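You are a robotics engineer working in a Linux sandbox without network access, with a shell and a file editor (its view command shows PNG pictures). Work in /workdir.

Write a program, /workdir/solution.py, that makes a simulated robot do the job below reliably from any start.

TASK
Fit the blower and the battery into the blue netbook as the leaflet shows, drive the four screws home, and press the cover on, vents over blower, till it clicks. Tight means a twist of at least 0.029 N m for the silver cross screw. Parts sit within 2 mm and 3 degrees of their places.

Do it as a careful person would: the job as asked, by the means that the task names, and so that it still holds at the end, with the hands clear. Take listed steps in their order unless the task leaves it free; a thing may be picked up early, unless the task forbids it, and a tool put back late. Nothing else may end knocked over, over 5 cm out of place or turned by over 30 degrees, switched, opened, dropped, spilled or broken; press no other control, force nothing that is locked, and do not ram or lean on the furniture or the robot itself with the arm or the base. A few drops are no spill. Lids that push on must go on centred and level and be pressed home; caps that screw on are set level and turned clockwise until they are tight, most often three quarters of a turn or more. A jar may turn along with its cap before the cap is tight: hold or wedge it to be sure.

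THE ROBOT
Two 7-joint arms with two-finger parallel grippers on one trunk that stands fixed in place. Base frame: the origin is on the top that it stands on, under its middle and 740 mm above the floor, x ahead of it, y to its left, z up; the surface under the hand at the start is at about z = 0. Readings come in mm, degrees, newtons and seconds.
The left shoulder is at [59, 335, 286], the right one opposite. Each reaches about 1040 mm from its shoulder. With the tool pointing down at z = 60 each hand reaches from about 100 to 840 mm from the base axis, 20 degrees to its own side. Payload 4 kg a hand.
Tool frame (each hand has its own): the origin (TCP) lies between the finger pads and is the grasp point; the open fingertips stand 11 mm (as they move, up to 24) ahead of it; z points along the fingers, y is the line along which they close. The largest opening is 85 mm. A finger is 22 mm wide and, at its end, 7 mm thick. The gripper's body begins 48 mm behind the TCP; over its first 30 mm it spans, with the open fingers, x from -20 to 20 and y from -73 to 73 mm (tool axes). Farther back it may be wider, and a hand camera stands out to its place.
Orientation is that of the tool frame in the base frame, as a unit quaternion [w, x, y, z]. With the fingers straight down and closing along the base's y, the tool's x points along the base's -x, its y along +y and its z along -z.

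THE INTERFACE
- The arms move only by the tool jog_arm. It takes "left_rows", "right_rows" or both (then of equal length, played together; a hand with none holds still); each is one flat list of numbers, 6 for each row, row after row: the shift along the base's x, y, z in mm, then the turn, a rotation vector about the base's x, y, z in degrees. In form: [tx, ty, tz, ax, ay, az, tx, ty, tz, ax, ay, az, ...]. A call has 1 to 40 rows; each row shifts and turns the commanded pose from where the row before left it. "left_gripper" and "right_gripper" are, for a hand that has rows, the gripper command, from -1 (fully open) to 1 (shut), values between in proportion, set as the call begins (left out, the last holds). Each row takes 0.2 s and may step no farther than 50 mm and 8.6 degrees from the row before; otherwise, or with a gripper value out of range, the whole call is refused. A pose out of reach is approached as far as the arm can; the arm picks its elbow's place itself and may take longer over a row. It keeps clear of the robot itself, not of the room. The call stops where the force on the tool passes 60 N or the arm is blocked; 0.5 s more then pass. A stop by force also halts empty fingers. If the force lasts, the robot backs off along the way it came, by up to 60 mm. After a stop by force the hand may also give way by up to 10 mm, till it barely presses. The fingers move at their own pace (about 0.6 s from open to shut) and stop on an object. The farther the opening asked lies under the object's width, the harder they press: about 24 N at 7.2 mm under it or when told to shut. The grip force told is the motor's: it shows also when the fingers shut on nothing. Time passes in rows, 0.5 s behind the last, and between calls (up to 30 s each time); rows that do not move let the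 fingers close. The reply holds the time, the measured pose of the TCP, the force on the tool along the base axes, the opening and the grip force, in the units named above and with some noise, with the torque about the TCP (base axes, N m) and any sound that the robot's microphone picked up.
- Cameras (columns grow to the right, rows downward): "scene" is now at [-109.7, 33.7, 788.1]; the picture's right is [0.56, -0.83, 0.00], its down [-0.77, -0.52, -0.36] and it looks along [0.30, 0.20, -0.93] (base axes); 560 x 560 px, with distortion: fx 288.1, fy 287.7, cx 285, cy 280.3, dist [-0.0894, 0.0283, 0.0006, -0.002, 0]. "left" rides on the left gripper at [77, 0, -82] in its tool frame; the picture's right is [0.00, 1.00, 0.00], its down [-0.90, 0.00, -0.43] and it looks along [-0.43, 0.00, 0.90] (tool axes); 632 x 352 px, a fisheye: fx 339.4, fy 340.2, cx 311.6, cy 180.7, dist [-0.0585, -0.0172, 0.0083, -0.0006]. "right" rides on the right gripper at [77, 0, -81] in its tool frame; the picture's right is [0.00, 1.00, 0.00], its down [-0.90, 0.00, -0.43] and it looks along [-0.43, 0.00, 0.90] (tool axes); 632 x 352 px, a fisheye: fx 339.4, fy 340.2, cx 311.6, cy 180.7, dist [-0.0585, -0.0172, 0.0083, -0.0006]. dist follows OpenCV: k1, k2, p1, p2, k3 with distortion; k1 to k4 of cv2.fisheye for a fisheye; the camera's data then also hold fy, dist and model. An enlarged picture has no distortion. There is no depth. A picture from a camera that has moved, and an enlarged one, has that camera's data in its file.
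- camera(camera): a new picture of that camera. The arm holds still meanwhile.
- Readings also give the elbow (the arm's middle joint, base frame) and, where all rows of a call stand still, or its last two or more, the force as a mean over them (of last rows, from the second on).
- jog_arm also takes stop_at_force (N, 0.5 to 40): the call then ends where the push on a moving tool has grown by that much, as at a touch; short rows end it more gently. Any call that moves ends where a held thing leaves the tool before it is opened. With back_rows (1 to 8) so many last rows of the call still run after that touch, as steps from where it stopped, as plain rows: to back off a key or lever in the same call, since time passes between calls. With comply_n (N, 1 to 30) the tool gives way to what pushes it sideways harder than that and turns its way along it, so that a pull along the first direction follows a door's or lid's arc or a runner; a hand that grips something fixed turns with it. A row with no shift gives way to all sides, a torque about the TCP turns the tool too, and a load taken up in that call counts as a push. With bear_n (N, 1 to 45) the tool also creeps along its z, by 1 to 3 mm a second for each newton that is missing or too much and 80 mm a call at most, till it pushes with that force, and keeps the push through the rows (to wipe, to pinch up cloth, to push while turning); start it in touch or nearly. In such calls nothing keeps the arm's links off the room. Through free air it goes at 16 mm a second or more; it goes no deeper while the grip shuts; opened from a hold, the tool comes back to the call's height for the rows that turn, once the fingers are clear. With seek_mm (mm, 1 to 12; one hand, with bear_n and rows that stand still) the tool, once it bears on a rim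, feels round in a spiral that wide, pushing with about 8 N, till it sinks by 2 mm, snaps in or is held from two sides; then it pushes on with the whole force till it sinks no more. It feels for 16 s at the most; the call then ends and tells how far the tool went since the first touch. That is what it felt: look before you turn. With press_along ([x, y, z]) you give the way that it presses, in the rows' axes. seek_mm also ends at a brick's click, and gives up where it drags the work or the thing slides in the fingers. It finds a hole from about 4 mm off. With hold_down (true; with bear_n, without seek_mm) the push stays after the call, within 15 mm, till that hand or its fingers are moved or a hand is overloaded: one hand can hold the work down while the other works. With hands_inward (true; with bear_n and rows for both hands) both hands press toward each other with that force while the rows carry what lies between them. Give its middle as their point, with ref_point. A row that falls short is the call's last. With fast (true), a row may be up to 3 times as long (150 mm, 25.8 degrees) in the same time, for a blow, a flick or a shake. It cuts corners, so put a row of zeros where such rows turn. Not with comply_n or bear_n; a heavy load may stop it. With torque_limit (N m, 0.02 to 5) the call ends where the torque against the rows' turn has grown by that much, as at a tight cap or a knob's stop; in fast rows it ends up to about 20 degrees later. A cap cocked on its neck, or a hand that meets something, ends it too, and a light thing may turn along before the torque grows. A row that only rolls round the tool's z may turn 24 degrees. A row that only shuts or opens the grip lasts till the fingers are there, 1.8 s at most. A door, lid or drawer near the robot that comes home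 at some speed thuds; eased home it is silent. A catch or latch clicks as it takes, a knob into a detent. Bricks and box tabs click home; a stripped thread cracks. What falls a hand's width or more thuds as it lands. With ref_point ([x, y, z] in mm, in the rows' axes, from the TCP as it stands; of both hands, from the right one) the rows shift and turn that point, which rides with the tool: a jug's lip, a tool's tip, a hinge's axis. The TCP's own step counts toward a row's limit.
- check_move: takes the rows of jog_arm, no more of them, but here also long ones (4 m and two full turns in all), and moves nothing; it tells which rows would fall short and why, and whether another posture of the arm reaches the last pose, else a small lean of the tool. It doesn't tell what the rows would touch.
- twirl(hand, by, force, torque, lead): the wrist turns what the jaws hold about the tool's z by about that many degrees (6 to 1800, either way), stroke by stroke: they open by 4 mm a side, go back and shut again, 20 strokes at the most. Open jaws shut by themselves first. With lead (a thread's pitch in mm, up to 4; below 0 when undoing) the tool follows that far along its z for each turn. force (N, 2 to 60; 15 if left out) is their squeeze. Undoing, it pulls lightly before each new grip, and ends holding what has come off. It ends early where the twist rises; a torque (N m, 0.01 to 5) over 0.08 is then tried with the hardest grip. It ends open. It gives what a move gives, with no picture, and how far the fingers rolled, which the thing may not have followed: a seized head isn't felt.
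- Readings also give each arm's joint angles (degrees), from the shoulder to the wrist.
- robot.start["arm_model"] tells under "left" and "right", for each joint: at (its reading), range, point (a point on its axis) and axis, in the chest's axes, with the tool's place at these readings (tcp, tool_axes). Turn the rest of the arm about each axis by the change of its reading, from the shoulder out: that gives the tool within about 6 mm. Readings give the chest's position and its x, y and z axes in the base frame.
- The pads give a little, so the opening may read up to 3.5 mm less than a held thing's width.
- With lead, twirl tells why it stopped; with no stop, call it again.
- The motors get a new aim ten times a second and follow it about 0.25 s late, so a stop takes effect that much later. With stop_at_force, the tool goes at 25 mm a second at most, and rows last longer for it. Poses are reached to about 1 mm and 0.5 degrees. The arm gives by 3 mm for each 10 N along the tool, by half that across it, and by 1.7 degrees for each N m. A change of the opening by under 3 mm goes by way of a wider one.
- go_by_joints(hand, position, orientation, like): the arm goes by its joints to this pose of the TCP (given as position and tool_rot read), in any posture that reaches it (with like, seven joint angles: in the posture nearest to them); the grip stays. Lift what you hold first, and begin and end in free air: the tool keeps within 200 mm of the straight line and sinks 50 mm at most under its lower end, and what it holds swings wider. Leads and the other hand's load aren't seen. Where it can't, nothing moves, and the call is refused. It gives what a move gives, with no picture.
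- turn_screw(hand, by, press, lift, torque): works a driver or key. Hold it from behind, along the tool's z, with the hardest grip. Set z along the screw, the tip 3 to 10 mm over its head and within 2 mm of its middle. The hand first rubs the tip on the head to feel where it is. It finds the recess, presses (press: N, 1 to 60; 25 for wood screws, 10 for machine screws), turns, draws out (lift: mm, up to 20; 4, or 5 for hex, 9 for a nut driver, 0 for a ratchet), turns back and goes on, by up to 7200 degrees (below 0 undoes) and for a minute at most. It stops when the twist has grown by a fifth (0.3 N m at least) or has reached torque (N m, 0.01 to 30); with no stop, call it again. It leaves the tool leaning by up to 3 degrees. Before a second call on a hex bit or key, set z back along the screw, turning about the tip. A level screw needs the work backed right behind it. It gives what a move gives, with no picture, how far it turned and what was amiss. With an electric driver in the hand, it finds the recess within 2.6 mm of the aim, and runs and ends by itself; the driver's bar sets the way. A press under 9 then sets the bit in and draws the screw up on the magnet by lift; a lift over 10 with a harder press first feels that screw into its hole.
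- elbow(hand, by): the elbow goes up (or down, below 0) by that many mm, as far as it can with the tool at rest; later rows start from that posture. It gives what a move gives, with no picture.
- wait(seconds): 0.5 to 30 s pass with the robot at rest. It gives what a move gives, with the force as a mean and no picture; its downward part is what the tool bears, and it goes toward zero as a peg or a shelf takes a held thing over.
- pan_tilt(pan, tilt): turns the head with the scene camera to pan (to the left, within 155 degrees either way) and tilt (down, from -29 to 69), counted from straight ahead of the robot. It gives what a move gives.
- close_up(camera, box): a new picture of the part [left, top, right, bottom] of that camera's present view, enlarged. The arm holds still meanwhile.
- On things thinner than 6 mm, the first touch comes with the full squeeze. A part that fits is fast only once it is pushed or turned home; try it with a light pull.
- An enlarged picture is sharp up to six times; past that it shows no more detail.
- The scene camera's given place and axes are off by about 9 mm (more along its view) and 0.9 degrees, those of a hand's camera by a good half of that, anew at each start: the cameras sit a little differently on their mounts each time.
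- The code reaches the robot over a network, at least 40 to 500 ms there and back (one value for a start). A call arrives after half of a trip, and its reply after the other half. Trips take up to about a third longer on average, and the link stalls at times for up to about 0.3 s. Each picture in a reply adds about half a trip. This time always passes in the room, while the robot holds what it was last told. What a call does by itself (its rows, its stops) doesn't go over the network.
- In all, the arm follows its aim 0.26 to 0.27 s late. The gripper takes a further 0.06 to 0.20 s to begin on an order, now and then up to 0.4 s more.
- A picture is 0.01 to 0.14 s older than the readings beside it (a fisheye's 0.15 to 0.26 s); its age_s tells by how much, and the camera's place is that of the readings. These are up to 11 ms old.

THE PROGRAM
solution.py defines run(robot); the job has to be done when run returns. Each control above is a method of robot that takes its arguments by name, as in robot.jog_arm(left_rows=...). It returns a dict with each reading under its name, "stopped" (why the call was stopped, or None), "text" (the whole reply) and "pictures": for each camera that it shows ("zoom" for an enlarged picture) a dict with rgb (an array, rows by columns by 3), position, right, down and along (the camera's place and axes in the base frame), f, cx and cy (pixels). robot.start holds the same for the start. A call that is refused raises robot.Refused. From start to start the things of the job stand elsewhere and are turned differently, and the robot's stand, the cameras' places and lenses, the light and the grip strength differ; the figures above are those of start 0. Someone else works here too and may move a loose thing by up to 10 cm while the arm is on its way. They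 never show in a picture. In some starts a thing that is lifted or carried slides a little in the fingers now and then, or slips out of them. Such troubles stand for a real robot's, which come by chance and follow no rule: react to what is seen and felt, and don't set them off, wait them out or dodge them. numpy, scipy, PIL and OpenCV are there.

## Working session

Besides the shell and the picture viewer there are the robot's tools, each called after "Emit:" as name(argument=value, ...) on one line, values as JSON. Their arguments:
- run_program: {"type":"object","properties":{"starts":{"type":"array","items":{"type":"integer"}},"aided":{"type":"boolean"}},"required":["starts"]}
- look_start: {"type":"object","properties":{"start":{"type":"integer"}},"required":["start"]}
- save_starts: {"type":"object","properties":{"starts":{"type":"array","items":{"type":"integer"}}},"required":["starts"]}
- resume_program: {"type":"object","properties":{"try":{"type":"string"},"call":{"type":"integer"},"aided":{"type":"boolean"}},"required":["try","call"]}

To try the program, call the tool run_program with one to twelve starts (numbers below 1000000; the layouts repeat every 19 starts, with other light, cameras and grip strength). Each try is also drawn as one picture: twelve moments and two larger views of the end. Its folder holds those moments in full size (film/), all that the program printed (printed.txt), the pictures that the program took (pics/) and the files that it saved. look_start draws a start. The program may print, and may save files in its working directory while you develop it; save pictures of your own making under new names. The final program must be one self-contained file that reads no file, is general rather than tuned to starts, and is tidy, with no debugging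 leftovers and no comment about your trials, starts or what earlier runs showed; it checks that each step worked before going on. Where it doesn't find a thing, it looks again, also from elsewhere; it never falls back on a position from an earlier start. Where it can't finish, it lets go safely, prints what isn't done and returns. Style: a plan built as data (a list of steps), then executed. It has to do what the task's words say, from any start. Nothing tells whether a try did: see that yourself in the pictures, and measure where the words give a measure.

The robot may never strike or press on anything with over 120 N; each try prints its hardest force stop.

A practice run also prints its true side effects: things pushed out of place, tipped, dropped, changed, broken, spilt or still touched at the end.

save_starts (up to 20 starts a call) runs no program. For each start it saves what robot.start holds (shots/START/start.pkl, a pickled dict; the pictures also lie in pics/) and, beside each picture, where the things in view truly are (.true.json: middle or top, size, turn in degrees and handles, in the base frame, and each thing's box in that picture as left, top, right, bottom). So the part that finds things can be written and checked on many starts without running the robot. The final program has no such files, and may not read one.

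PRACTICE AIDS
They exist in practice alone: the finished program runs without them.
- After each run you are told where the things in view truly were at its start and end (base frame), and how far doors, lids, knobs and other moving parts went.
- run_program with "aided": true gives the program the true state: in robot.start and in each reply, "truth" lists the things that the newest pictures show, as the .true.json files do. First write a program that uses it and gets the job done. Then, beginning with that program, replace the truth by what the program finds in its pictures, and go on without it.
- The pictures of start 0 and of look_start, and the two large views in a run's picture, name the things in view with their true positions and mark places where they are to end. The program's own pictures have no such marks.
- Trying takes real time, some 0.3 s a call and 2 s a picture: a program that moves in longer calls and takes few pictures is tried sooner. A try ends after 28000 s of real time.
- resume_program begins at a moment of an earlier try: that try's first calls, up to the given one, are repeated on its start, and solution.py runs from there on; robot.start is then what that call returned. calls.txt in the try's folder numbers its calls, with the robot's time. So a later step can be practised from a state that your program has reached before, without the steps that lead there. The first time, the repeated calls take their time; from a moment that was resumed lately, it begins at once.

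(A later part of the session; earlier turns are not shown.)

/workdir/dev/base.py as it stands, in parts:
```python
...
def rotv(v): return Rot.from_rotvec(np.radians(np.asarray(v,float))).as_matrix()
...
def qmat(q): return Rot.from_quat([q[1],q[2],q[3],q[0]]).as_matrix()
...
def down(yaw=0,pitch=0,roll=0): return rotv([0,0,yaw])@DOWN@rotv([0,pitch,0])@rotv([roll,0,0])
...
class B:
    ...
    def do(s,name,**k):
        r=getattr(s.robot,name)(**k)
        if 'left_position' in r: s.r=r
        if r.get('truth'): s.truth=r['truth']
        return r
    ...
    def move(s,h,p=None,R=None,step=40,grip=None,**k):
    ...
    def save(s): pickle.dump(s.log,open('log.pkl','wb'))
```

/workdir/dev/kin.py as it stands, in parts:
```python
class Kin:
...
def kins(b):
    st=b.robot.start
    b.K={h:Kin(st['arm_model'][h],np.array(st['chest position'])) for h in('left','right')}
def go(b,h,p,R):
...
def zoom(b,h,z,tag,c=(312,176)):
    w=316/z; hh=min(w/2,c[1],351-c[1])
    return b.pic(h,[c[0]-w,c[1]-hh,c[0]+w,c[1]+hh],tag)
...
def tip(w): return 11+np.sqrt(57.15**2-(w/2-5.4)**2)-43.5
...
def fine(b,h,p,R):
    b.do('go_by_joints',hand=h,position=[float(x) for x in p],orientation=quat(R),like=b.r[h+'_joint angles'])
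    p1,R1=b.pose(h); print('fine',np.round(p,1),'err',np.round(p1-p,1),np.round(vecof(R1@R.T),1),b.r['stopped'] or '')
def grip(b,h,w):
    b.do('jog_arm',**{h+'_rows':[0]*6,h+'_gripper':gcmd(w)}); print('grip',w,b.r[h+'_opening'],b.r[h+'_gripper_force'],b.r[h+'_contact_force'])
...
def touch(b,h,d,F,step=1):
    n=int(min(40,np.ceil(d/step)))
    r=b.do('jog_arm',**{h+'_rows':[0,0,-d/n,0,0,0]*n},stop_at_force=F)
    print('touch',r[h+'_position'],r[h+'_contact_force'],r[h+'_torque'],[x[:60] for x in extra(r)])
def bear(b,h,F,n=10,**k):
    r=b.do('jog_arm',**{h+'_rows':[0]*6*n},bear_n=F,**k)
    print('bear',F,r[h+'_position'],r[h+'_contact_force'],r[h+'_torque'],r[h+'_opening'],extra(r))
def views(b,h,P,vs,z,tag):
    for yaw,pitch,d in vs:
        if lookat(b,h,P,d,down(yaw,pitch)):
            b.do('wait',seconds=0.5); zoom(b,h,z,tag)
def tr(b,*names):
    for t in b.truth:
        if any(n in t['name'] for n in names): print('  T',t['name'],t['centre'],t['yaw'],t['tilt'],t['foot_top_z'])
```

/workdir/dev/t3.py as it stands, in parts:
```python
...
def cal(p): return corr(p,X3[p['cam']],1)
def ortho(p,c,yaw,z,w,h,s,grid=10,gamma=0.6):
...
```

Emit:
run_program(starts=[3], aided=true)

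```text
start 3: the program ran to its end; ended at 185 s after 83 calls; force stops 0; side effects: none; picture: runs/008_start3/film.png
truly, at the start (base frame, mm): netbook blower middle [315.0, -371.0, 4.0], turned 19.0 degrees; flat netbook battery middle [242.0, -154.0, 17.0], turned -2.0 degrees; silver cross screw middle [78.0, -205.0, 6.0], turned -175.0 degrees; silver cross screw middle [100.0, -46.0, 6.0], turned 157.0 degrees; silver cross screw middle [206.0, -261.0, 6.0], turned 149.0 degrees; blue netbook cover middle [371.0, 415.0, 23.0], turned 71.0 degrees; leaflet middle [521.0, 10.0, 133.0], turned -80.0 degrees; green cross screwdriver middle [322.0, -265.0, 70.0], turned -113.0 degrees; screwdriver foot middle [322.0, -265.0, 20.0], turned -113.0 degrees; blue netbook middle [235.0, 50.0, 13.0], turned -90.0 degrees; leaflet middle [429.0, -650.0, 133.0], turned -90.0 degrees; screw rail middle [150.0, -285.0, 9.0], turned -90.0 degrees; new case fan middle [170.0, -450.0, 5.0], turned -90.0 degrees; mini computer lid middle [215.0, -620.0, 63.0], turned -90.0 degrees
truly, at the end (base frame, mm): netbook blower middle [279.0, 135.0, 14.0], turned -90.0 degrees; flat netbook battery middle [218.0, 9.0, 22.0], turned -76.0 degrees; silver cross screw middle [100.0, -46.0, 6.0], turned 157.0 degrees; silver cross screw middle [10.0, -190.0, 6.0], turned 178.0 degrees; silver cross screw middle [206.0, -261.0, 6.0], turned 149.0 degrees; blue netbook cover middle [371.0, 415.0, 23.0], turned 71.0 degrees; blue netbook middle [235.0, 50.0, 13.0], turned -90.0 degrees; battery rest middle [242.0, -161.0, 6.0], turned -2.0 degrees; leaflet middle [521.0, 10.0, 133.0], turned -80.0 degrees; green cross screwdriver middle [322.0, -265.0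, 70.0], turned -113.0 degrees
, 15.0] -90.0 3 [10.0, 20.0]
bear 10 [295.8, 134.5, 36.3] [-0.5, -0.2, 9.4] [-0.08, 0.43, 0.06] 48.7 []
  T netbook blower [279.0, 135.0, 15.0] -90.0 2 [10.0, 20.0]
grip 58 57.6 0.0 [0.7, -0.2, 0.4]
move right [295.5 134.  113.7] err [-0.5 -0.7 -4.9] [-0.23 -0.57 -0.11] q [52.0, 41.6, -19.2, 87.0, 16.4, 54.1, 103.6] 
  T netbook blower [279.0, 135.0, 14.0] -90.0 0 [10.0, 18.0]
go right [ 243. -121.  174.] err [-0.1 -0.4  0.1] [-0.2  0.1  0.2] q [  71.   23.   13.  112.    8.   68. -154.] dq 1.6 dt 14.0 
go right [ 243. -115.  182.] err [-0.1  0.   0.2] [ 0.2  0.3 -0.2] q [ 61.   7.  13. 126.  -2.  48.  41.] dq 0.8 dt 10.9 
go right [ 240. -221.  173.] err [ 0.1 -0.2 -0.2] [-0.1  0.   0.1] q [  1.  -4. -15. 140. -16.  42. -96.] dq 3.1 dt 8.0 
go right [ 242. -161.  166.] err [ 0.  -0.2 -0.2] [ 0.1  0.2 -0.1] q [ 11.   7. -34. 131.   5.  43. 129.] dq 4.1 dt 12.4 
grip 66 65.4 0.1 [0.0, -0.8, 0.3]
move right [ 241.8 -161.    55.8] err [ 0.1 -0.1 -1.7] [ 0.12  0.11 -0.18] q [28.3, 25.9, -18.2, 141.4, 29.6, 15.8, 104.3] 
fine [ 241.8 -161.    35.8] err [ 0.2  0.4 -0. ] [ 0.1 -0.2 -0.2] 
grip 0 52.0 42.4 [0.5, 0.4, 0.1]
move right [ 241.8 -161.    95.8] err [-0.4 -1.7  0.8] [ 0.    0.   -0.06] q [17.3, 18.7, -30.7, 138.4, 21.3, 27.0, 112.1] 
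[0.7, -0.6, -1.7]
move right [185.   50.   93.8] err [ 2.1  1.4 -0. ] [0.16 0.   0.16] q [67.7, 29.9, -5.1, 112.3, 4.0, 37.8, 14.8] stopped in row 11 (right hand): the held thing left the tool; the commanded pose is now the measured one
fine [185.   50.   51.8] err [-0.2 -0.2  0.3] [0.2 0.  0.2] 
touch [184.9, 50.1, 47.9] [0.4, 0.1, 1.9] [-0.04, -0.02, -0.01] ['stopped in row 7 (right hand): the force on the tool changed']
  T flat netbook battery [209.0, 9.0, 22.0] -71.0 4 [9.0, 35.0]
  T battery rest [242.0, -161.0, 6.0] -2.0 0 [0.0, 12.0]
bear 10 [184.9, 50.4, 47.7] [-2.9, -0.9, 11.0] [-0.15, -0.01, -0.03] 0.2 []
  T flat netbook battery [209.0, 9.0, 22.0] -71.0 4 [9.0, 35.0]
  T battery rest [242.0, -161.0, 6.0] -2.0 0 [0.0, 12.0]
grip 60 60.3 0.1 [-0.3, 0.0, 0.0]
move right [185.   50.  113.8] err [ 0.7  0.4 -3.6] [-0.08  0.08 -0.16] q [65.1, 28.2, -8.7, 111.3, 6.1, 40.9, 12.4] 
  T flat netbook battery [218.0, 9.0, 22.0] -76.0 4 [9.0, 35.0]
  T battery rest [242.0, -161.0, 6.0] -2.0 0 [0.0, 12.0]
go right [238. 140. 112.] err [ 0.1  0.1 -0.4] [ 0.  -0.  -0.4] q [ 53.  47.  -7.  78. -17.  69. 130.] dq 0.7 dt 7.1 
go right [196. 155. 116.] err [0.5 0.2 0.3] [-0.  -0.  -0.2] q [76. 40. -0. 86.  4. 58. 41.] dq 0.3 dt 5.6
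```

```bash
cd /workdir; cut -c1-200 runs/008_start3/printed.txt | grep -v '^move\|^go' | head -24; cd dev; cat > lm.py <<'E'
import pickle,sys,numpy as np,cv2
from PIL import Image,ImageDraw
L=pickle.load(open(f'../runs/{sys.argv[1]}/log.pkl','rb'))
size=int(sys.argv[2]); n=int(sys.argv[3]); idx=[int(x) for x in sys.argv[4:]] or range(len(L))
W=Image.new('RGB',(size*n,size*((len(idx)+n-1)//n)))
for k,i in enumerate(idx):
    im=Image.fromarray((255*(L[i]['rgb']/255.)**0.75).astype(np.uint8)); im.thumbnail((size,size),Image.LANCZOS); ImageDraw.Draw(im).text((2,2),f"{i} {L[i]['tag']}",fill=(255,255,0)); W.paste(im,((k%n)*size,(k//n)*size))
W.save('/tmp/a.png')
E
python3 lm.py 008_start3 400 4 0 2 3 4 8 10 11 12 14 18 19 20 21 22 23 24
```

```text
grip 62 62.0 0.1 [0.8, -0.3, -0.5]
fine [ 309.3 -354.5   23.7] err [-0.6 -0.3  0.1] [ 0.3 -0.   0.1] 
grip 0 49.4 42.2 [1.0, 0.1, 0.2]
fine [295.5 134.   49.7] err [-0.4 -0.3 -0.6] [ 0.1  0.1 -0.1] 
touch [295.5, 134.4, 36.8] [-0.1, -0.4, 1.2] [0.03, 0.04, -0.02] ['stopped in row 16 (right hand): the force on the tool change']
  T netbook blower [279.0, 135.0, 15.0] -90.0 3 [10.0, 20.0]
bear 10 [295.8, 134.5, 36.3] [-0.5, -0.2, 9.4] [-0.08, 0.43, 0.06] 48.7 []
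  T netbook blower [279.0, 135.0, 15.0] -90.0 2 [10.0, 20.0]
grip 58 57.6 0.0 [0.7, -0.2, 0.4]
  T netbook blower [279.0, 135.0, 14.0] -90.0 0 [10.0, 18.0]
grip 66 65.4 0.1 [0.0, -0.8, 0.3]
fine [ 241.8 -161.    35.8] err [ 0.2  0.4 -0. ] [ 0.1 -0.2 -0.2] 
grip 0 52.0 42.4 [0.5, 0.4, 0.1]
[0.7, -0.6, -1.7]
fine [185.   50.   51.8] err [-0.2 -0.2  0.3] [0.2 0.  0.2] 
touch [184.9, 50.1, 47.9] [0.4, 0.1, 1.9] [-0.04, -0.02, -0.01] ['stopped in row 7 (right hand): the force on the tool changed']
  T flat netbook battery [209.0, 9.0, 22.0] -71.0 4 [9.0, 35.0]
  T battery rest [242.0, -161.0, 6.0] -2.0 0 [0.0, 12.0]
bear 10 [184.9, 50.4, 47.7] [-2.9, -0.9, 11.0] [-0.15, -0.01, -0.03] 0.2 []
  T flat netbook battery [209.0, 9.0, 22.0] -71.0 4 [9.0, 35.0]
  T battery rest [242.0, -161.0, 6.0] -2.0 0 [0.0, 12.0]
grip 60 60.3 0.1 [-0.3, 0.0, 0.0]
  T flat netbook battery [218.0, 9.0, 22.0] -76.0 4 [9.0, 35.0]
  T battery rest [242.0, -161.0, 6.0] -2.0 0 [0.0, 12.0]
```

View /tmp/a.png

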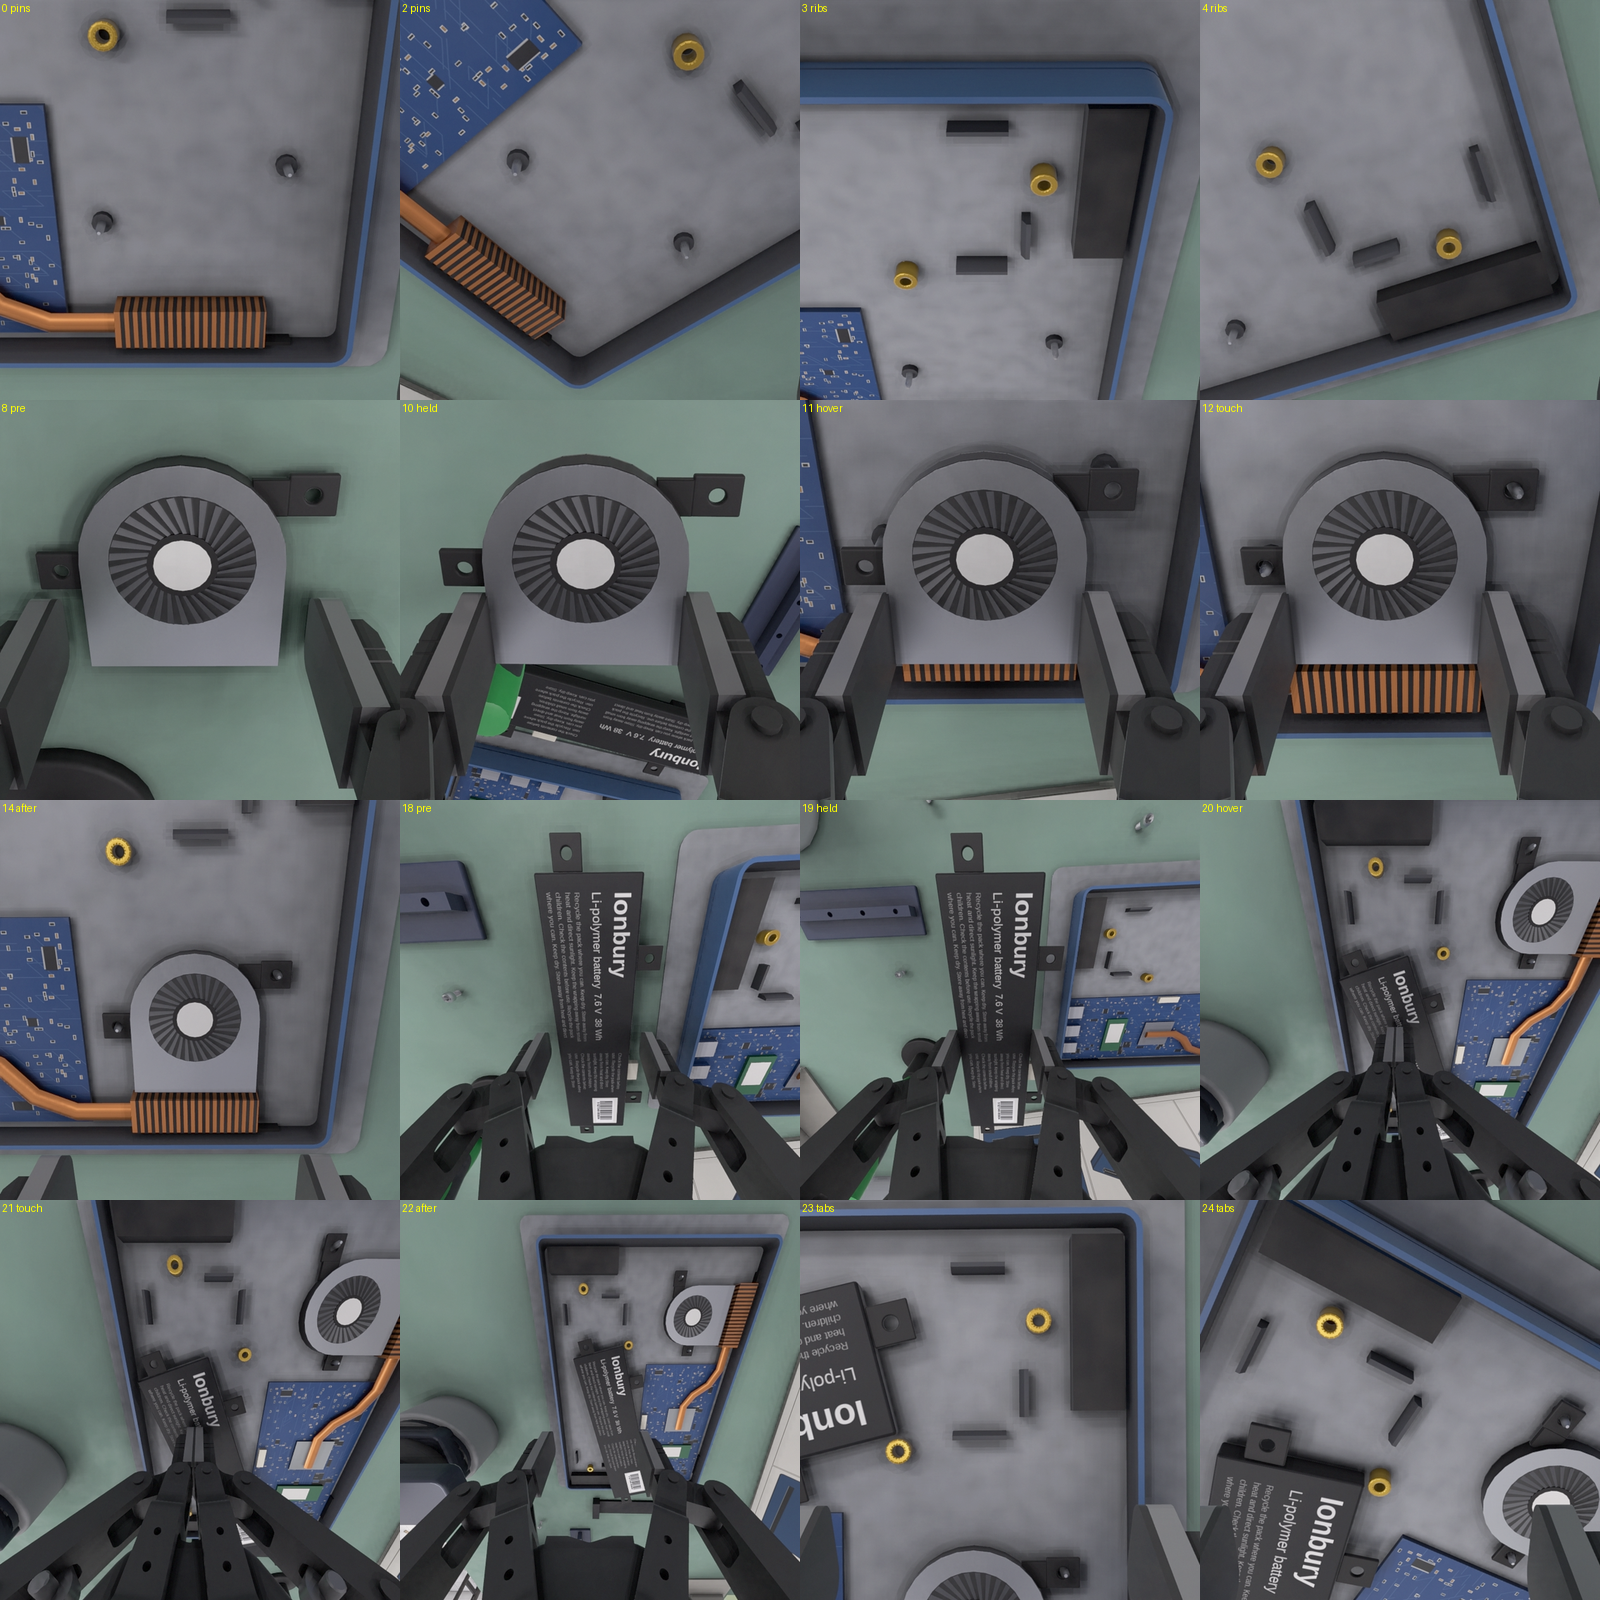

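```bash
cd /workdir/dev; cat > e6.py <<'E'
def run(robot):
    b=B(robot); kins(b)
    h='right'
    b.move('left',[350,400,300])
    N=np.array([235,50,0.]); RN=rotv([0,0,-90])
    C=np.array([242,-154,0.]); RC=rotv([0,0,-2])
    R=down(-2); G=C+RC@[0,-7,12.7+tip(52)]
    go(b,h,G+[0,0,130],R); grip(b,h,66); b.move(h,G+[0,0,20],R); fine(b,h,G,R); zoom(b,h,1.2,'pre')
    grip(b,h,0); b.move(h,G+[0,0,60],R); b.do('wait',seconds=0.5); zoom(b,h,1.2,'held'); print(b.r[h+'_contact_force'])
    R=down(-90); Q=N+RN@[0,-50,10+0.7+tip(52)]
    b.move(h,Q+[0,0,60],R); fine(b,h,Q+[0,0,18],R); b.do('wait',seconds=0.5); zoom(b,h,1.2,'hover')
    touch(b,h,22,4); zoom(b,h,1.2,'touch'); tr(b,'battery')
    bear(b,h,10); tr(b,'battery')
    grip(b,h,60); b.move(h,Q+[0,0,80],R); zoom(b,h,1.2,'after'); tr(b,'battery')
    views(b,h,N+RN@[-90,-30,18],[(0,25,200),(-60,-5,200),(40,-15,200)],3,'tabs')
    R=down(0); G=np.array([100,-46,8.3+tip(7)])
    go(b,h,G+[0,0,130],R); grip(b,h,20); b.move(h,G+[0,0,20],R); fine(b,h,G,R); zoom(b,h,6,'pre',(312,245))
    grip(b,h,0); zoom(b,h,6,'gripped',(312,245)); b.move(h,G+[0,0,40],R); b.do('wait',seconds=0.5); zoom(b,h,6,'held',(312,245)); tr(b,'screw ','cross screw')
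    b.save()
E
cat base.py kin.py e6.py > ../solution.py
```

```text
(no output)
```

Emit:
run_program(starts=[3], aided=true)

```text
start 3: the program ran to its end; ended at 63 s after 39 calls; force stops 0; side effects: nb screw is still touched; picture: runs/009_start3/film.png
truly, at the start (base frame, mm): netbook blower middle [315.0, -371.0, 4.0], turned 19.0 degrees; flat netbook battery middle [242.0, -154.0, 17.0], turned -2.0 degrees; silver cross screw middle [78.0, -205.0, 6.0], turned -175.0 degrees; silver cross screw middle [100.0, -46.0, 6.0], turned 157.0 degrees; silver cross screw middle [206.0, -261.0, 6.0], turned 149.0 degrees; blue netbook cover middle [371.0, 415.0, 23.0], turned 71.0 degrees; leaflet middle [521.0, 10.0, 133.0], turned -80.0 degrees; green cross screwdriver middle [322.0, -265.0, 70.0], turned -113.0 degrees; screwdriver foot middle [322.0, -265.0, 20.0], turned -113.0 degrees; blue netbook middle [235.0, 50.0, 13.0], turned -90.0 degrees; leaflet middle [429.0, -650.0, 133.0], turned -90.0 degrees; screw rail middle [150.0, -285.0, 9.0], turned -90.0 degrees; new case fan middle [170.0, -450.0, 5.0], turned -90.0 degrees; mini computer lid middle [215.0, -620.0, 63.0], turned -90.0 degrees
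truly, at the end (base frame, mm): netbook blower middle [315.0, -371.0, 4.0], turned 19.0 degrees; flat netbook battery middle [191.0, 51.0, 15.0], turned -90.0 degrees; silver cross screw middle [78.0, -205.0, 6.0], turned -175.0 degrees; silver cross screw middle [99.0, -45.0, 46.0], turned 157.0 degrees; silver cross screw middle [10.0, -190.0, 6.0], turned 178.0 degrees; silver cross screw middle [206.0, -261.0, 6.0], turned 149.0 degrees; blue netbook cover middle [371.0, 415.0, 23.0], turned 71.0 degrees; blue netbook middle [234.0, 50.0, 13.0], turned -90.0 degrees; battery rest middle [242.0, -161.0, 6.0], turned -2.0 degrees; screw rail middle [150.0, -285.0, 9.0], turned -90.0 degrees; cover rest middle [346.0, 402.0, 10.0], turned 67.0 degrees; green cross screwdriver middle [322.0, -265.0, 70.0], turned -113.0 degrees; screwdriver foot middle [322.0, -265.0, 20.0], turned -113.0 degrees; leaflet middle [521.0, 10.0, 133.0], turned -80.0 degrees; new case fan middle [170.0, -450.0, 5.0], turned -90.0 degrees
 q [ -9.  11. -58. 131.  14.  44. 119.] dq 0.6 dt 3.1 
grip 66 65.9 0.0 [0.2, 0.0, -0.5]
move right [ 241.8 -161.    53.5] err [-0.7  1.3  0.8] [-0.23  0.23 -0.18] q [18.7, 28.5, -31.6, 140.7, 45.5, 20.5, 86.9] 
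fine [ 241.8 -161.    33.5] err [-0.1 -0.1 -0.3] [-0.1  0.  -0.3] 
grip 0 52.0 42.8 [0.3, 0.5, 0.5]
move right [ 241.8 -161.    93.5] err [-1.1 -0.7 -1.1] [ 0.34 -0.01 -0.29] q [6.8, 23.1, -45.0, 138.6, 34.4, 28.9, 97.4] 
[0.0, 0.6, -1.2]
move right [185.   50.   91.5] err [ 0.7 -0.1 -0.6] [ 0.   -0.16  0.08] q [59.5, 31.3, -16.8, 112.4, 14.2, 38.2, 4.9] 
fine [185.   50.   49.5] err [ 0.3  0.2 -0.1] [0.  0.  0.3] 
touch [185.0, 50.1, 31.6] [0.1, 1.0, -1.6] [-0.04, 0.0, 0.01] ['stopped in row 21 (right hand): the force on the tool change']
  T flat netbook battery [192.0, 50.0, 15.0] -90.0 0 [10.0, 20.0]
  T battery rest [242.0, -161.0, 6.0] -2.0 0 [0.0, 12.0]
bear 10 [184.9, 50.2, 31.4] [-0.3, -2.6, 11.0] [-0.65, -0.01, -0.02] 52.0 []
  T flat netbook battery [192.0, 51.0, 15.0] -90.0 0 [10.0, 20.0]
  T battery rest [242.0, -161.0, 6.0] -2.0 0 [0.0, 12.0]
grip 60 60.4 0.1 [1.1, 1.1, 0.5]
move right [185.   50.  111.5] err [-0.8 -0.1 -3.7] [ 0.16  0.   -0.32] q [58.7, 29.4, -18.0, 111.6, 13.4, 40.8, 5.1] 
  T flat netbook battery [191.0, 51.0, 15.0] -90.0 0 [10.0, 20.0]
  T battery rest [242.0, -161.0, 6.0] -2.0 0 [0.0, 12.0]
go right [238. 140. 112.] err [ 0.3 -0.1 -0.1] [-0.  -0.2 -0.1] q [ 53.  47.  -7.  78. -17.  69. 130.] dq 0.1 dt 7.4 
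go right [196. 155. 116.] err [-0.5  0.  -0.1] [-0.1  0.2  0.2] q [76. 40. -0. 86.  4. 58. 41.] dq 0.7 dt 5.6 
go right [179. 118. 111.] err [-0.3 -0.2 -0.3] [ 0.1  0.1 -0. ] q [ 80.  29.  -2. 112.  22.  30. 120.] dq 3.0 dt 5.0 
go right [100. -46. 163.] err [-0.2 -0.5  0.4] [-0.1 -0.2  0. ] q [ 80.  10.  -1. 127.   0.  43.  98.] dq 3.6 dt 2.3 
grip 20 20.2 0.1 [-0.6, 0.5, -0.9]
move right [100.  -46.   52.9] err [ 0.8 -0.1 -1.6] [0.   0.   0.11] q [78.4, 27.3, -3.9, 135.1, 5.9, 17.7, 92.5] 
fine [100.  -46.   32.9] err [-0.2 -0.3 -0.1] [0.  0.  0.1] 
grip 0 7.3 43.0 [0.4, 1.1, -0.4]
move right [100.  -46.   72.9] err [-0.7  0.9  0.7] [0.11 0.   0.11] q [77.4, 23.3, -5.7, 133.9, 5.9, 22.8, 92.1] 
  T silver cross screw [78.0, -205.0, 6.0] -175.0 0 [0.0, 12.0]
  T silver cross screw [99.0, -45.0, 46.0] 157.0 1 [40.0, 52.0]
  T silver cross screw [206.0, -261.0, 6.0] 149.0 0 [0.0, 12.0]
  T screw rail [150.0, -285.0, 9.0] -90.0 0 [0.0, 18.0]
  T green cross screwdriver [322.0, -265.0, 70.0] -113.0 1 [6.0, 134.0]
```

```bash
cd /workdir; cut -c1-200 runs/009_start3/printed.txt | grep -v '^go' | head -16; cd dev; python3 lm.py 009_start3 400 4 2 4 5 6 7 8 9 10
```

```text
move left [350. 400. 300.] err [-1.1  0.5  0.8] [-0.23 -0.11  0.11] q [-90.8, 15.1, -91.1, 106.6, 15.5, 74.1, 175.2] 
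grip 66 65.9 0.0 [0.2, 0.0, -0.5]
move right [ 241.8 -161.    53.5] err [-0.7  1.3  0.8] [-0.23  0.23 -0.18] q [18.7, 28.5, -31.6, 140.7, 45.5, 20.5, 86.9] 
fine [ 241.8 -161.    33.5] err [-0.1 -0.1 -0.3] [-0.1  0.  -0.3] 
grip 0 52.0 42.8 [0.3, 0.5, 0.5]
move right [ 241.8 -161.    93.5] err [-1.1 -0.7 -1.1] [ 0.34 -0.01 -0.29] q [6.8, 23.1, -45.0, 138.6, 34.4, 28.9, 97.4] 
[0.0, 0.6, -1.2]
move right [185.   50.   91.5] err [ 0.7 -0.1 -0.6] [ 0.   -0.16  0.08] q [59.5, 31.3, -16.8, 112.4, 14.2, 38.2, 4.9] 
fine [185.   50.   49.5] err [ 0.3  0.2 -0.1] [0.  0.  0.3] 
touch [185.0, 50.1, 31.6] [0.1, 1.0, -1.6] [-0.04, 0.0, 0.01] ['stopped in row 21 (right hand): the force on the tool change']
  T flat netbook battery [192.0, 50.0, 15.0] -90.0 0 [10.0, 20.0]
  T battery rest [242.0, -161.0, 6.0] -2.0 0 [0.0, 12.0]
bear 10 [184.9, 50.2, 31.4] [-0.3, -2.6, 11.0] [-0.65, -0.01, -0.02] 52.0 []
  T flat netbook battery [192.0, 51.0, 15.0] -90.0 0 [10.0, 20.0]
  T battery rest [242.0, -161.0, 6.0] -2.0 0 [0.0, 12.0]
grip 60 60.4 0.1 [1.1, 1.1, 0.5]
```

View /tmp/a.png

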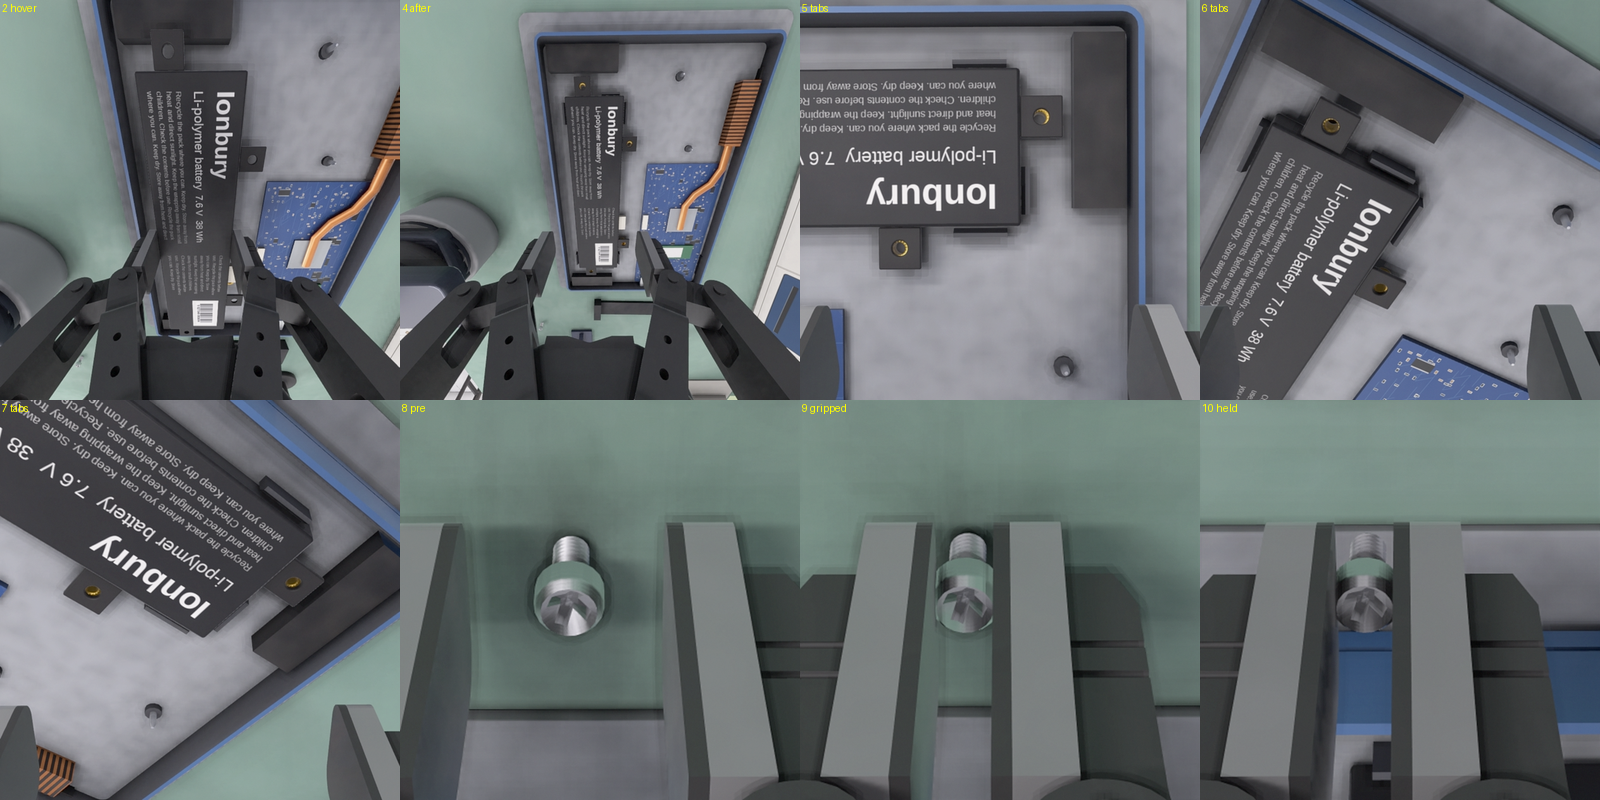

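```bash
cd /workdir/dev; tail -4 ../runs/009_start3/calls.txt; python3 - <<'E'
from t3 import *
L=[cal(p) for p in pickle.load(open('../runs/009_start3/log.pkl','rb'))]
W=Image.new('RGB',(1500,600))
for k,i in enumerate((5,6,7)):
    for j,c in enumerate([(218,110),(175,157)]):
        W.paste(ortho(L[i],c,-90,20,25,15,20,grid=2),(k*500,j*300))
W.save('/tmp/a.png')
p=L[10]; R=qmat(p['quat'])
for u,z in (((164*1.58,207*1.58),32.8-12),((168*1.58,(132+16)*1.58),32.8)):
    d=p['along']+p['right']*(u[0]-p['cx'])/p['f']+p['down']*(u[1]-p['cy'])/p['f']
    o=R.T@(p['position']-p['tcp']); d=R.T@d; print(o+d*(z-o[2])/d[2])
E
```

```text
36 60.4 s close_up
37 61.5 s jog_arm
38 62.7 s wait
39 62.8 s close_up
[ 1.39604596 -0.13370801 20.8       ]
[ 0.30156982 -0.04934587 32.8       ]
```

View /tmp/a.png

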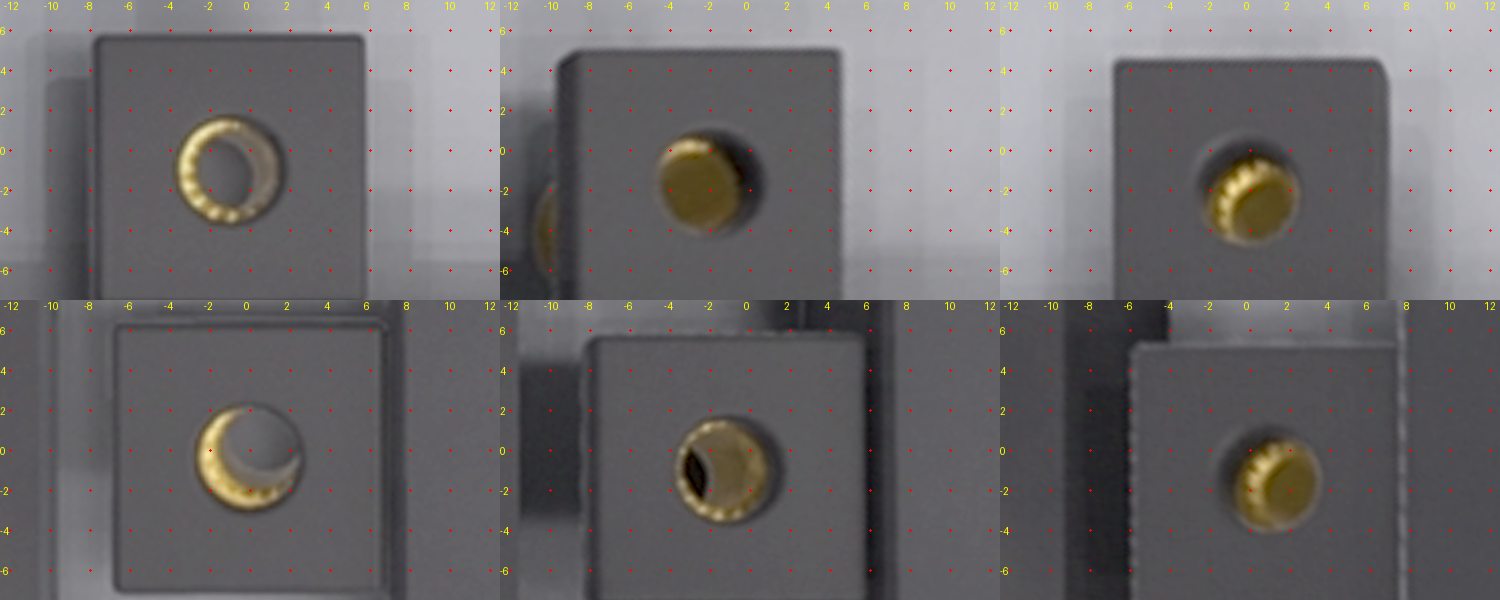

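```bash
cd /workdir/dev; python3 - <<'E'
import pickle
d=pickle.load(open('../shots/3/start.pkl','rb'))
open('am3.py','w').write('AM='+repr(d['arm_model'])+'\nCH='+repr(d['chest position'])+'\n')
E
cat > e7.py <<'E'
def run(robot):
    b=B(robot); b.K={h:Kin(AM[h],np.array(CH)) for h in('left','right')}
    h='right'
    R=down(0); H=np.array([217.0,111,18.2]); 
    Q=H+[0.4,0,32.8]
    b.move(h,Q+[0,0,25],R); fine(b,h,Q+[0,0,3],R); zoom(b,h,6,'hover',(312,245))
    touch(b,h,12,2,0.4); zoom(b,h,6,'touch',(312,245)); tr(b,'cross screw')
    bear(b,h,3); zoom(b,h,6,'bear',(312,245)); tr(b,'cross screw')
    grip(b,h,16); zoom(b,h,6,'open',(312,245)); tr(b,'cross screw')
    b.move(h,Q+[0,0,30],R); zoom(b,h,6,'after',(312,200)); tr(b,'cross screw')
    D=np.array([322,-265,0.])
    b.move(h,Q+[0,0,130],R)
    views(b,h,D+[0,0,100],[(40,0,200),(60,-20,200)],2.2,'driver')
    R=down(60); G=D+[0,0,134-8]
    go(b,h,G+[0,0,70],R); grip(b,h,45); fine(b,h,G,R); zoom(b,h,2,'pre',(312,230)); grip(b,h,0); zoom(b,h,2,'grip',(312,230)); tr(b,'driver')
    b.move(h,G+[0,0,60],R,step=15); b.do('wait',seconds=0.5); zoom(b,h,2,'held',(312,176)); tr(b,'driver'); print(b.r[h+'_contact_force'])
    b.move(h,[217,111,180],down(0)); fine(b,h,[217,111,120+35],down(0)); zoom(b,h,6,'hover',(312,150)); tr(b,'driver','cross screw')
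    b.save()
E
cat base.py kin.py am3.py e7.py > ../solution.py
```

```text
(no output)
```

Emit:
resume_program(try="009_start3", call=38, aided=true)

```text
start 3: the program crashed; ended at 112 s after 29 calls; force stops 0; side effects: nb driver is still touched; picture: runs/010_start3/film.png
truly, at the start (base frame, mm): netbook blower middle [315.0, -371.0, 4.0], turned 19.0 degrees; flat netbook battery middle [242.0, -154.0, 17.0], turned -2.0 degrees; silver cross screw middle [78.0, -205.0, 6.0], turned -175.0 degrees; silver cross screw middle [100.0, -46.0, 6.0], turned 157.0 degrees; silver cross screw middle [206.0, -261.0, 6.0], turned 149.0 degrees; blue netbook cover middle [371.0, 415.0, 23.0], turned 71.0 degrees; leaflet middle [521.0, 10.0, 133.0], turned -80.0 degrees; green cross screwdriver middle [322.0, -265.0, 70.0], turned -113.0 degrees; screwdriver foot middle [322.0, -265.0, 20.0], turned -113.0 degrees; blue netbook middle [235.0, 50.0, 13.0], turned -90.0 degrees; leaflet middle [429.0, -650.0, 133.0], turned -90.0 degrees; screw rail middle [150.0, -285.0, 9.0], turned -90.0 degrees; new case fan middle [170.0, -450.0, 5.0], turned -90.0 degrees; mini computer lid middle [215.0, -620.0, 63.0], turned -90.0 degrees
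truly, at the end (base frame, mm): netbook blower middle [315.0, -371.0, 4.0], turned 19.0 degrees; flat netbook battery middle [191.0, 51.0, 15.0], turned -90.0 degrees; silver cross screw middle [78.0, -205.0, 6.0], turned -175.0 degrees; silver cross screw middle [217.0, 111.0, 21.0], turned 150.0 degrees; silver cross screw middle [10.0, -190.0, 6.0], turned 178.0 degrees; silver cross screw middle [206.0, -261.0, 6.0], turned 149.0 degrees; blue netbook cover middle [371.0, 415.0, 23.0], turned 71.0 degrees; green cross screwdriver middle [244.0, 10.0, 125.0], turned -162.0 degrees; blue netbook middle [234.0, 51.0, 13.0], turned -90.0 degrees; battery rest middle [242.0, -161.0, 6.0], turned -2.0 degrees; leaflet middle [521.0, 10.0, 133.0], turned -80.0 degrees; screwdriver foot middle [321.0, -265.0, 20.0], turned -113.0 degrees; screw rail middle [150.0, -285.0, 9.0], turned -90.0 degrees
101.4] 
  T silver cross screw [78.0, -205.0, 6.0] -175.0 0 [0.0, 12.0]
  T silver cross screw [217.0, 111.0, 21.0] 150.0 0 [15.0, 27.0]
  T silver cross screw [206.0, -261.0, 6.0] 149.0 0 [0.0, 12.0]
  T green cross screwdriver [322.0, -265.0, 70.0] -113.0 1 [6.0, 134.0]
move right [217.4 111.  181. ] err [ 1.1 -0.3 -1.4] [-0.11  0.23 -0.11] q [60.6, 29.7, -14.1, 92.7, 7.9, 58.7, 102.9] 
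go right [ 315. -271.  199.] err [ 0.2  0.2 -0.2] [ 0.3 -0.1  0.1] q [  -2.    3.  -16.  126.    1.   51. -154.] dq 9.2 dt 13.8 
go right [ 301. -302.  190.] err [-0.4 -0.  -0.2] [-0.1  0.1  0.1] q [-26.  -3.  -7. 139. -29.  44. -79.] dq 2.7 dt 4.8 
go right [ 322. -265.  196.] err [-0.1 -0.3 -0.3] [0.1 0.1 0.2] q [  10.    4.   -4.  126.    0.   50. -134.] dq 2.8 dt 3.9 
grip 45 44.5 0.1 [-0.8, -0.4, 0.4]
fine [ 322. -265.  126.] err [ 0.4  0.2 -0.1] [0.2 0.1 0.2] 
grip 0 22.1 42.8 [1.2, 0.1, 0.0]
  T green cross screwdriver [322.0, -265.0, 70.0] -113.0 0 [6.0, 134.0]
  T screwdriver foot [322.0, -265.0, 20.0] -113.0 0 [0.0, 39.0]
move right [ 322. -265.  186.] err [-0.4 -0.1  0.6] [-0.24 -0.27 -0.25] q [11.8, 4.7, -2.3, 127.0, 0.7, 48.2, -134.9] 
  T green cross screwdriver [322.0, -266.0, 130.0] -113.0 0 [66.0, 194.0]
  T screwdriver foot [321.0, -265.0, 20.0] -113.0 0 [0.0, 39.0]
[-1.2, 0.3, -0.7]
move right [217. 111. 180.] err [  28.1 -101.1    1.5] [ 0.23  0.34 16.21] q [113.2, 43.6, 86.6, 110.3, -46.3, 73.5, -175.0] 
Traceback (most recent call last):
  File "solution.py", line 153, in run
    b.move(h,[217,111,180],down(0)); fine(b,h,[217,111,120+35],down(0)); zoom(b,h,6,'hover',(312,150)); tr(b,'driver','cross screw')
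                                     ~~~~^^^^^^^^^^^^^^^^^^^^^^^^^^^^^^
  File "solution.py", line 116, in fine
    b.do('go_by_joints',hand=h,position=[float(x) for x in p],orientation=quat(R),like=b.r[h+'_joint angles'])
    ~~~~^^^^^^^^^^^^^^^^^^^^^^^^^^^^^^^^^^^^^^^^^^^^^^^^^^^^^^^^^^^^^^^^^^^^^^^^^^^^^^^^^^^^^^^^^^^^^^^^^^^^^^
  File "solution.py", line 26, in do
    r=getattr(s.robot,name)(**k)
Refused: it found no way there; nothing moved
```

```bash
cd /workdir; d=$(ls runs | tail -1); echo $d; cut -c1-200 runs/$d/printed.txt | grep -v '^go\|-205.0\|-261.0\|-190.0' | head -16; cd dev; python3 lm.py $d 400 4
```

```text
010_start3
move right [217.4 111.   76. ] err [ 0.5 -0.5  1.6] [-0.23  0.   -0.23] q [64.8, 38.1, -8.2, 99.7, 7.6, 43.0, 103.0] 
fine [217.4 111.   54. ] err [-0.3  0.1  0.1] [ 0.  -0.1 -0.2] 
touch [217.4, 110.7, 47.6] [-0.4, 0.2, 0.5] [-0.01, -0.01, 0.01] ['stopped in row 15 (right hand): the force on the tool change']
  T silver cross screw [217.0, 111.0, 21.0] 150.0 0 [15.0, 27.0]
  T green cross screwdriver [322.0, -265.0, 70.0] -113.0 1 [6.0, 134.0]
bear 3 [217.4, 110.7, 47.6] [-0.8, -0.6, 2.7] [-0.04, 0.03, 0.03] 7.3 []
  T silver cross screw [217.0, 111.0, 21.0] 150.0 0 [15.0, 27.0]
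  T green cross screwdriver [322.0, -265.0, 70.0] -113.0 1 [6.0, 134.0]
grip 16 16.0 0.2 [0.3, 0.3, -0.4]
  T silver cross screw [217.0, 111.0, 21.0] 150.0 0 [15.0, 27.0]
  T green cross screwdriver [322.0, -265.0, 70.0] -113.0 1 [6.0, 134.0]
move right [217.4 111.   81. ] err [0.4 0.5 0.4] [ 0.11 -0.11  0.34] q [63.0, 37.9, -11.0, 99.6, 9.9, 43.3, 101.4] 
  T silver cross screw [217.0, 111.0, 21.0] 150.0 0 [15.0, 27.0]
  T green cross screwdriver [322.0, -265.0, 70.0] -113.0 1 [6.0, 134.0]
move right [217.4 111.  181. ] err [ 1.1 -0.3 -1.4] [-0.11  0.23 -0.11] q [60.6, 29.7, -14.1, 92.7, 7.9, 58.7, 102.9] 
grip 45 44.5 0.1 [-0.8, -0.4, 0.4]Traceback (most recent call last):
  File "/workdir/dev/lm.py", line 3, in <module>
    L=pickle.load(open(f'../runs/{sys.argv[1]}/log.pkl','rb'))
                  ~~~~^^^^^^^^^^^^^^^^^^^^^^^^^^^^^^^^^^^^^^^
FileNotFoundError: [Errno 2] No such file or directory: '../runs/010_start3/log.pkl'
```

View /tmp/a.png

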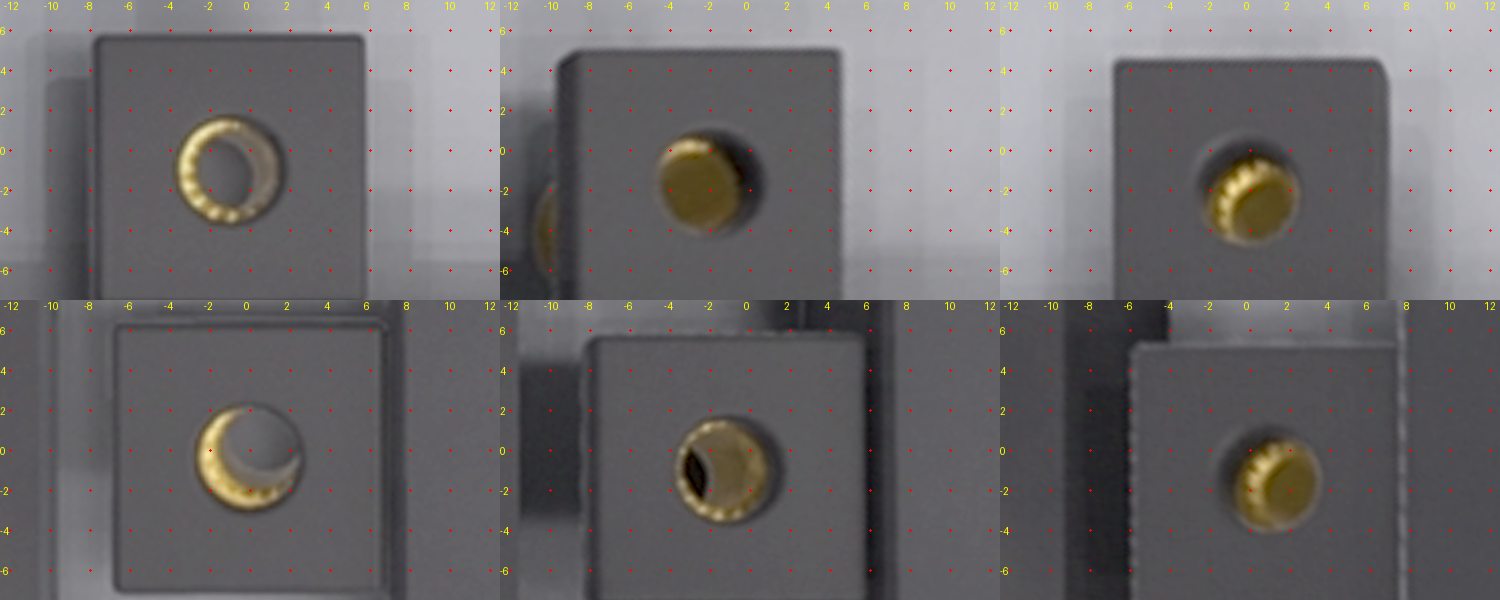

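```bash
cd /workdir/dev; tail -5 ../runs/010_start3/calls.txt; cat > pm.py <<'E'
import sys,glob,numpy as np,os
from PIL import Image,ImageDraw
d=sorted(glob.glob(f'/workdir/runs/{sys.argv[1]}*'))[-1]
F=[f for f in sorted(glob.glob(d+'/pics/*.png')) if not os.path.basename(f).startswith('000')]
size=int(sys.argv[2]); n=int(sys.argv[3]); idx=[]
for x in sys.argv[4:]:
    if ':' in x: a,b=x.split(':'); idx+=list(range(len(F)))[int(a):int(b) if b else None]
    else: idx.append(int(x))
idx=idx or range(len(F))
W=Image.new('RGB',(size*n,size*((len(idx)+n-1)//n)))
for k,i in enumerate(idx):
    im=Image.fromarray((255*(np.array(Image.open(F[i]).convert('RGB'))/255.)**0.75).astype(np.uint8)); im.thumbnail((size,size),Image.LANCZOS); ImageDraw.Draw(im).text((2,2),f"{i} {os.path.basename(F[i])}",fill=(255,255,0)); W.paste(im,((k%n)*size,(k//n)*size))
W.save('/tmp/a.png'); print(len(F))
E
python3 pm.py 010 330 5 -10:
```

```text
62 106.1 s close_up
63 107.7 s jog_arm
64 108.8 s wait
65 109.0 s close_up
66 112.2 s jog_arm
10
```

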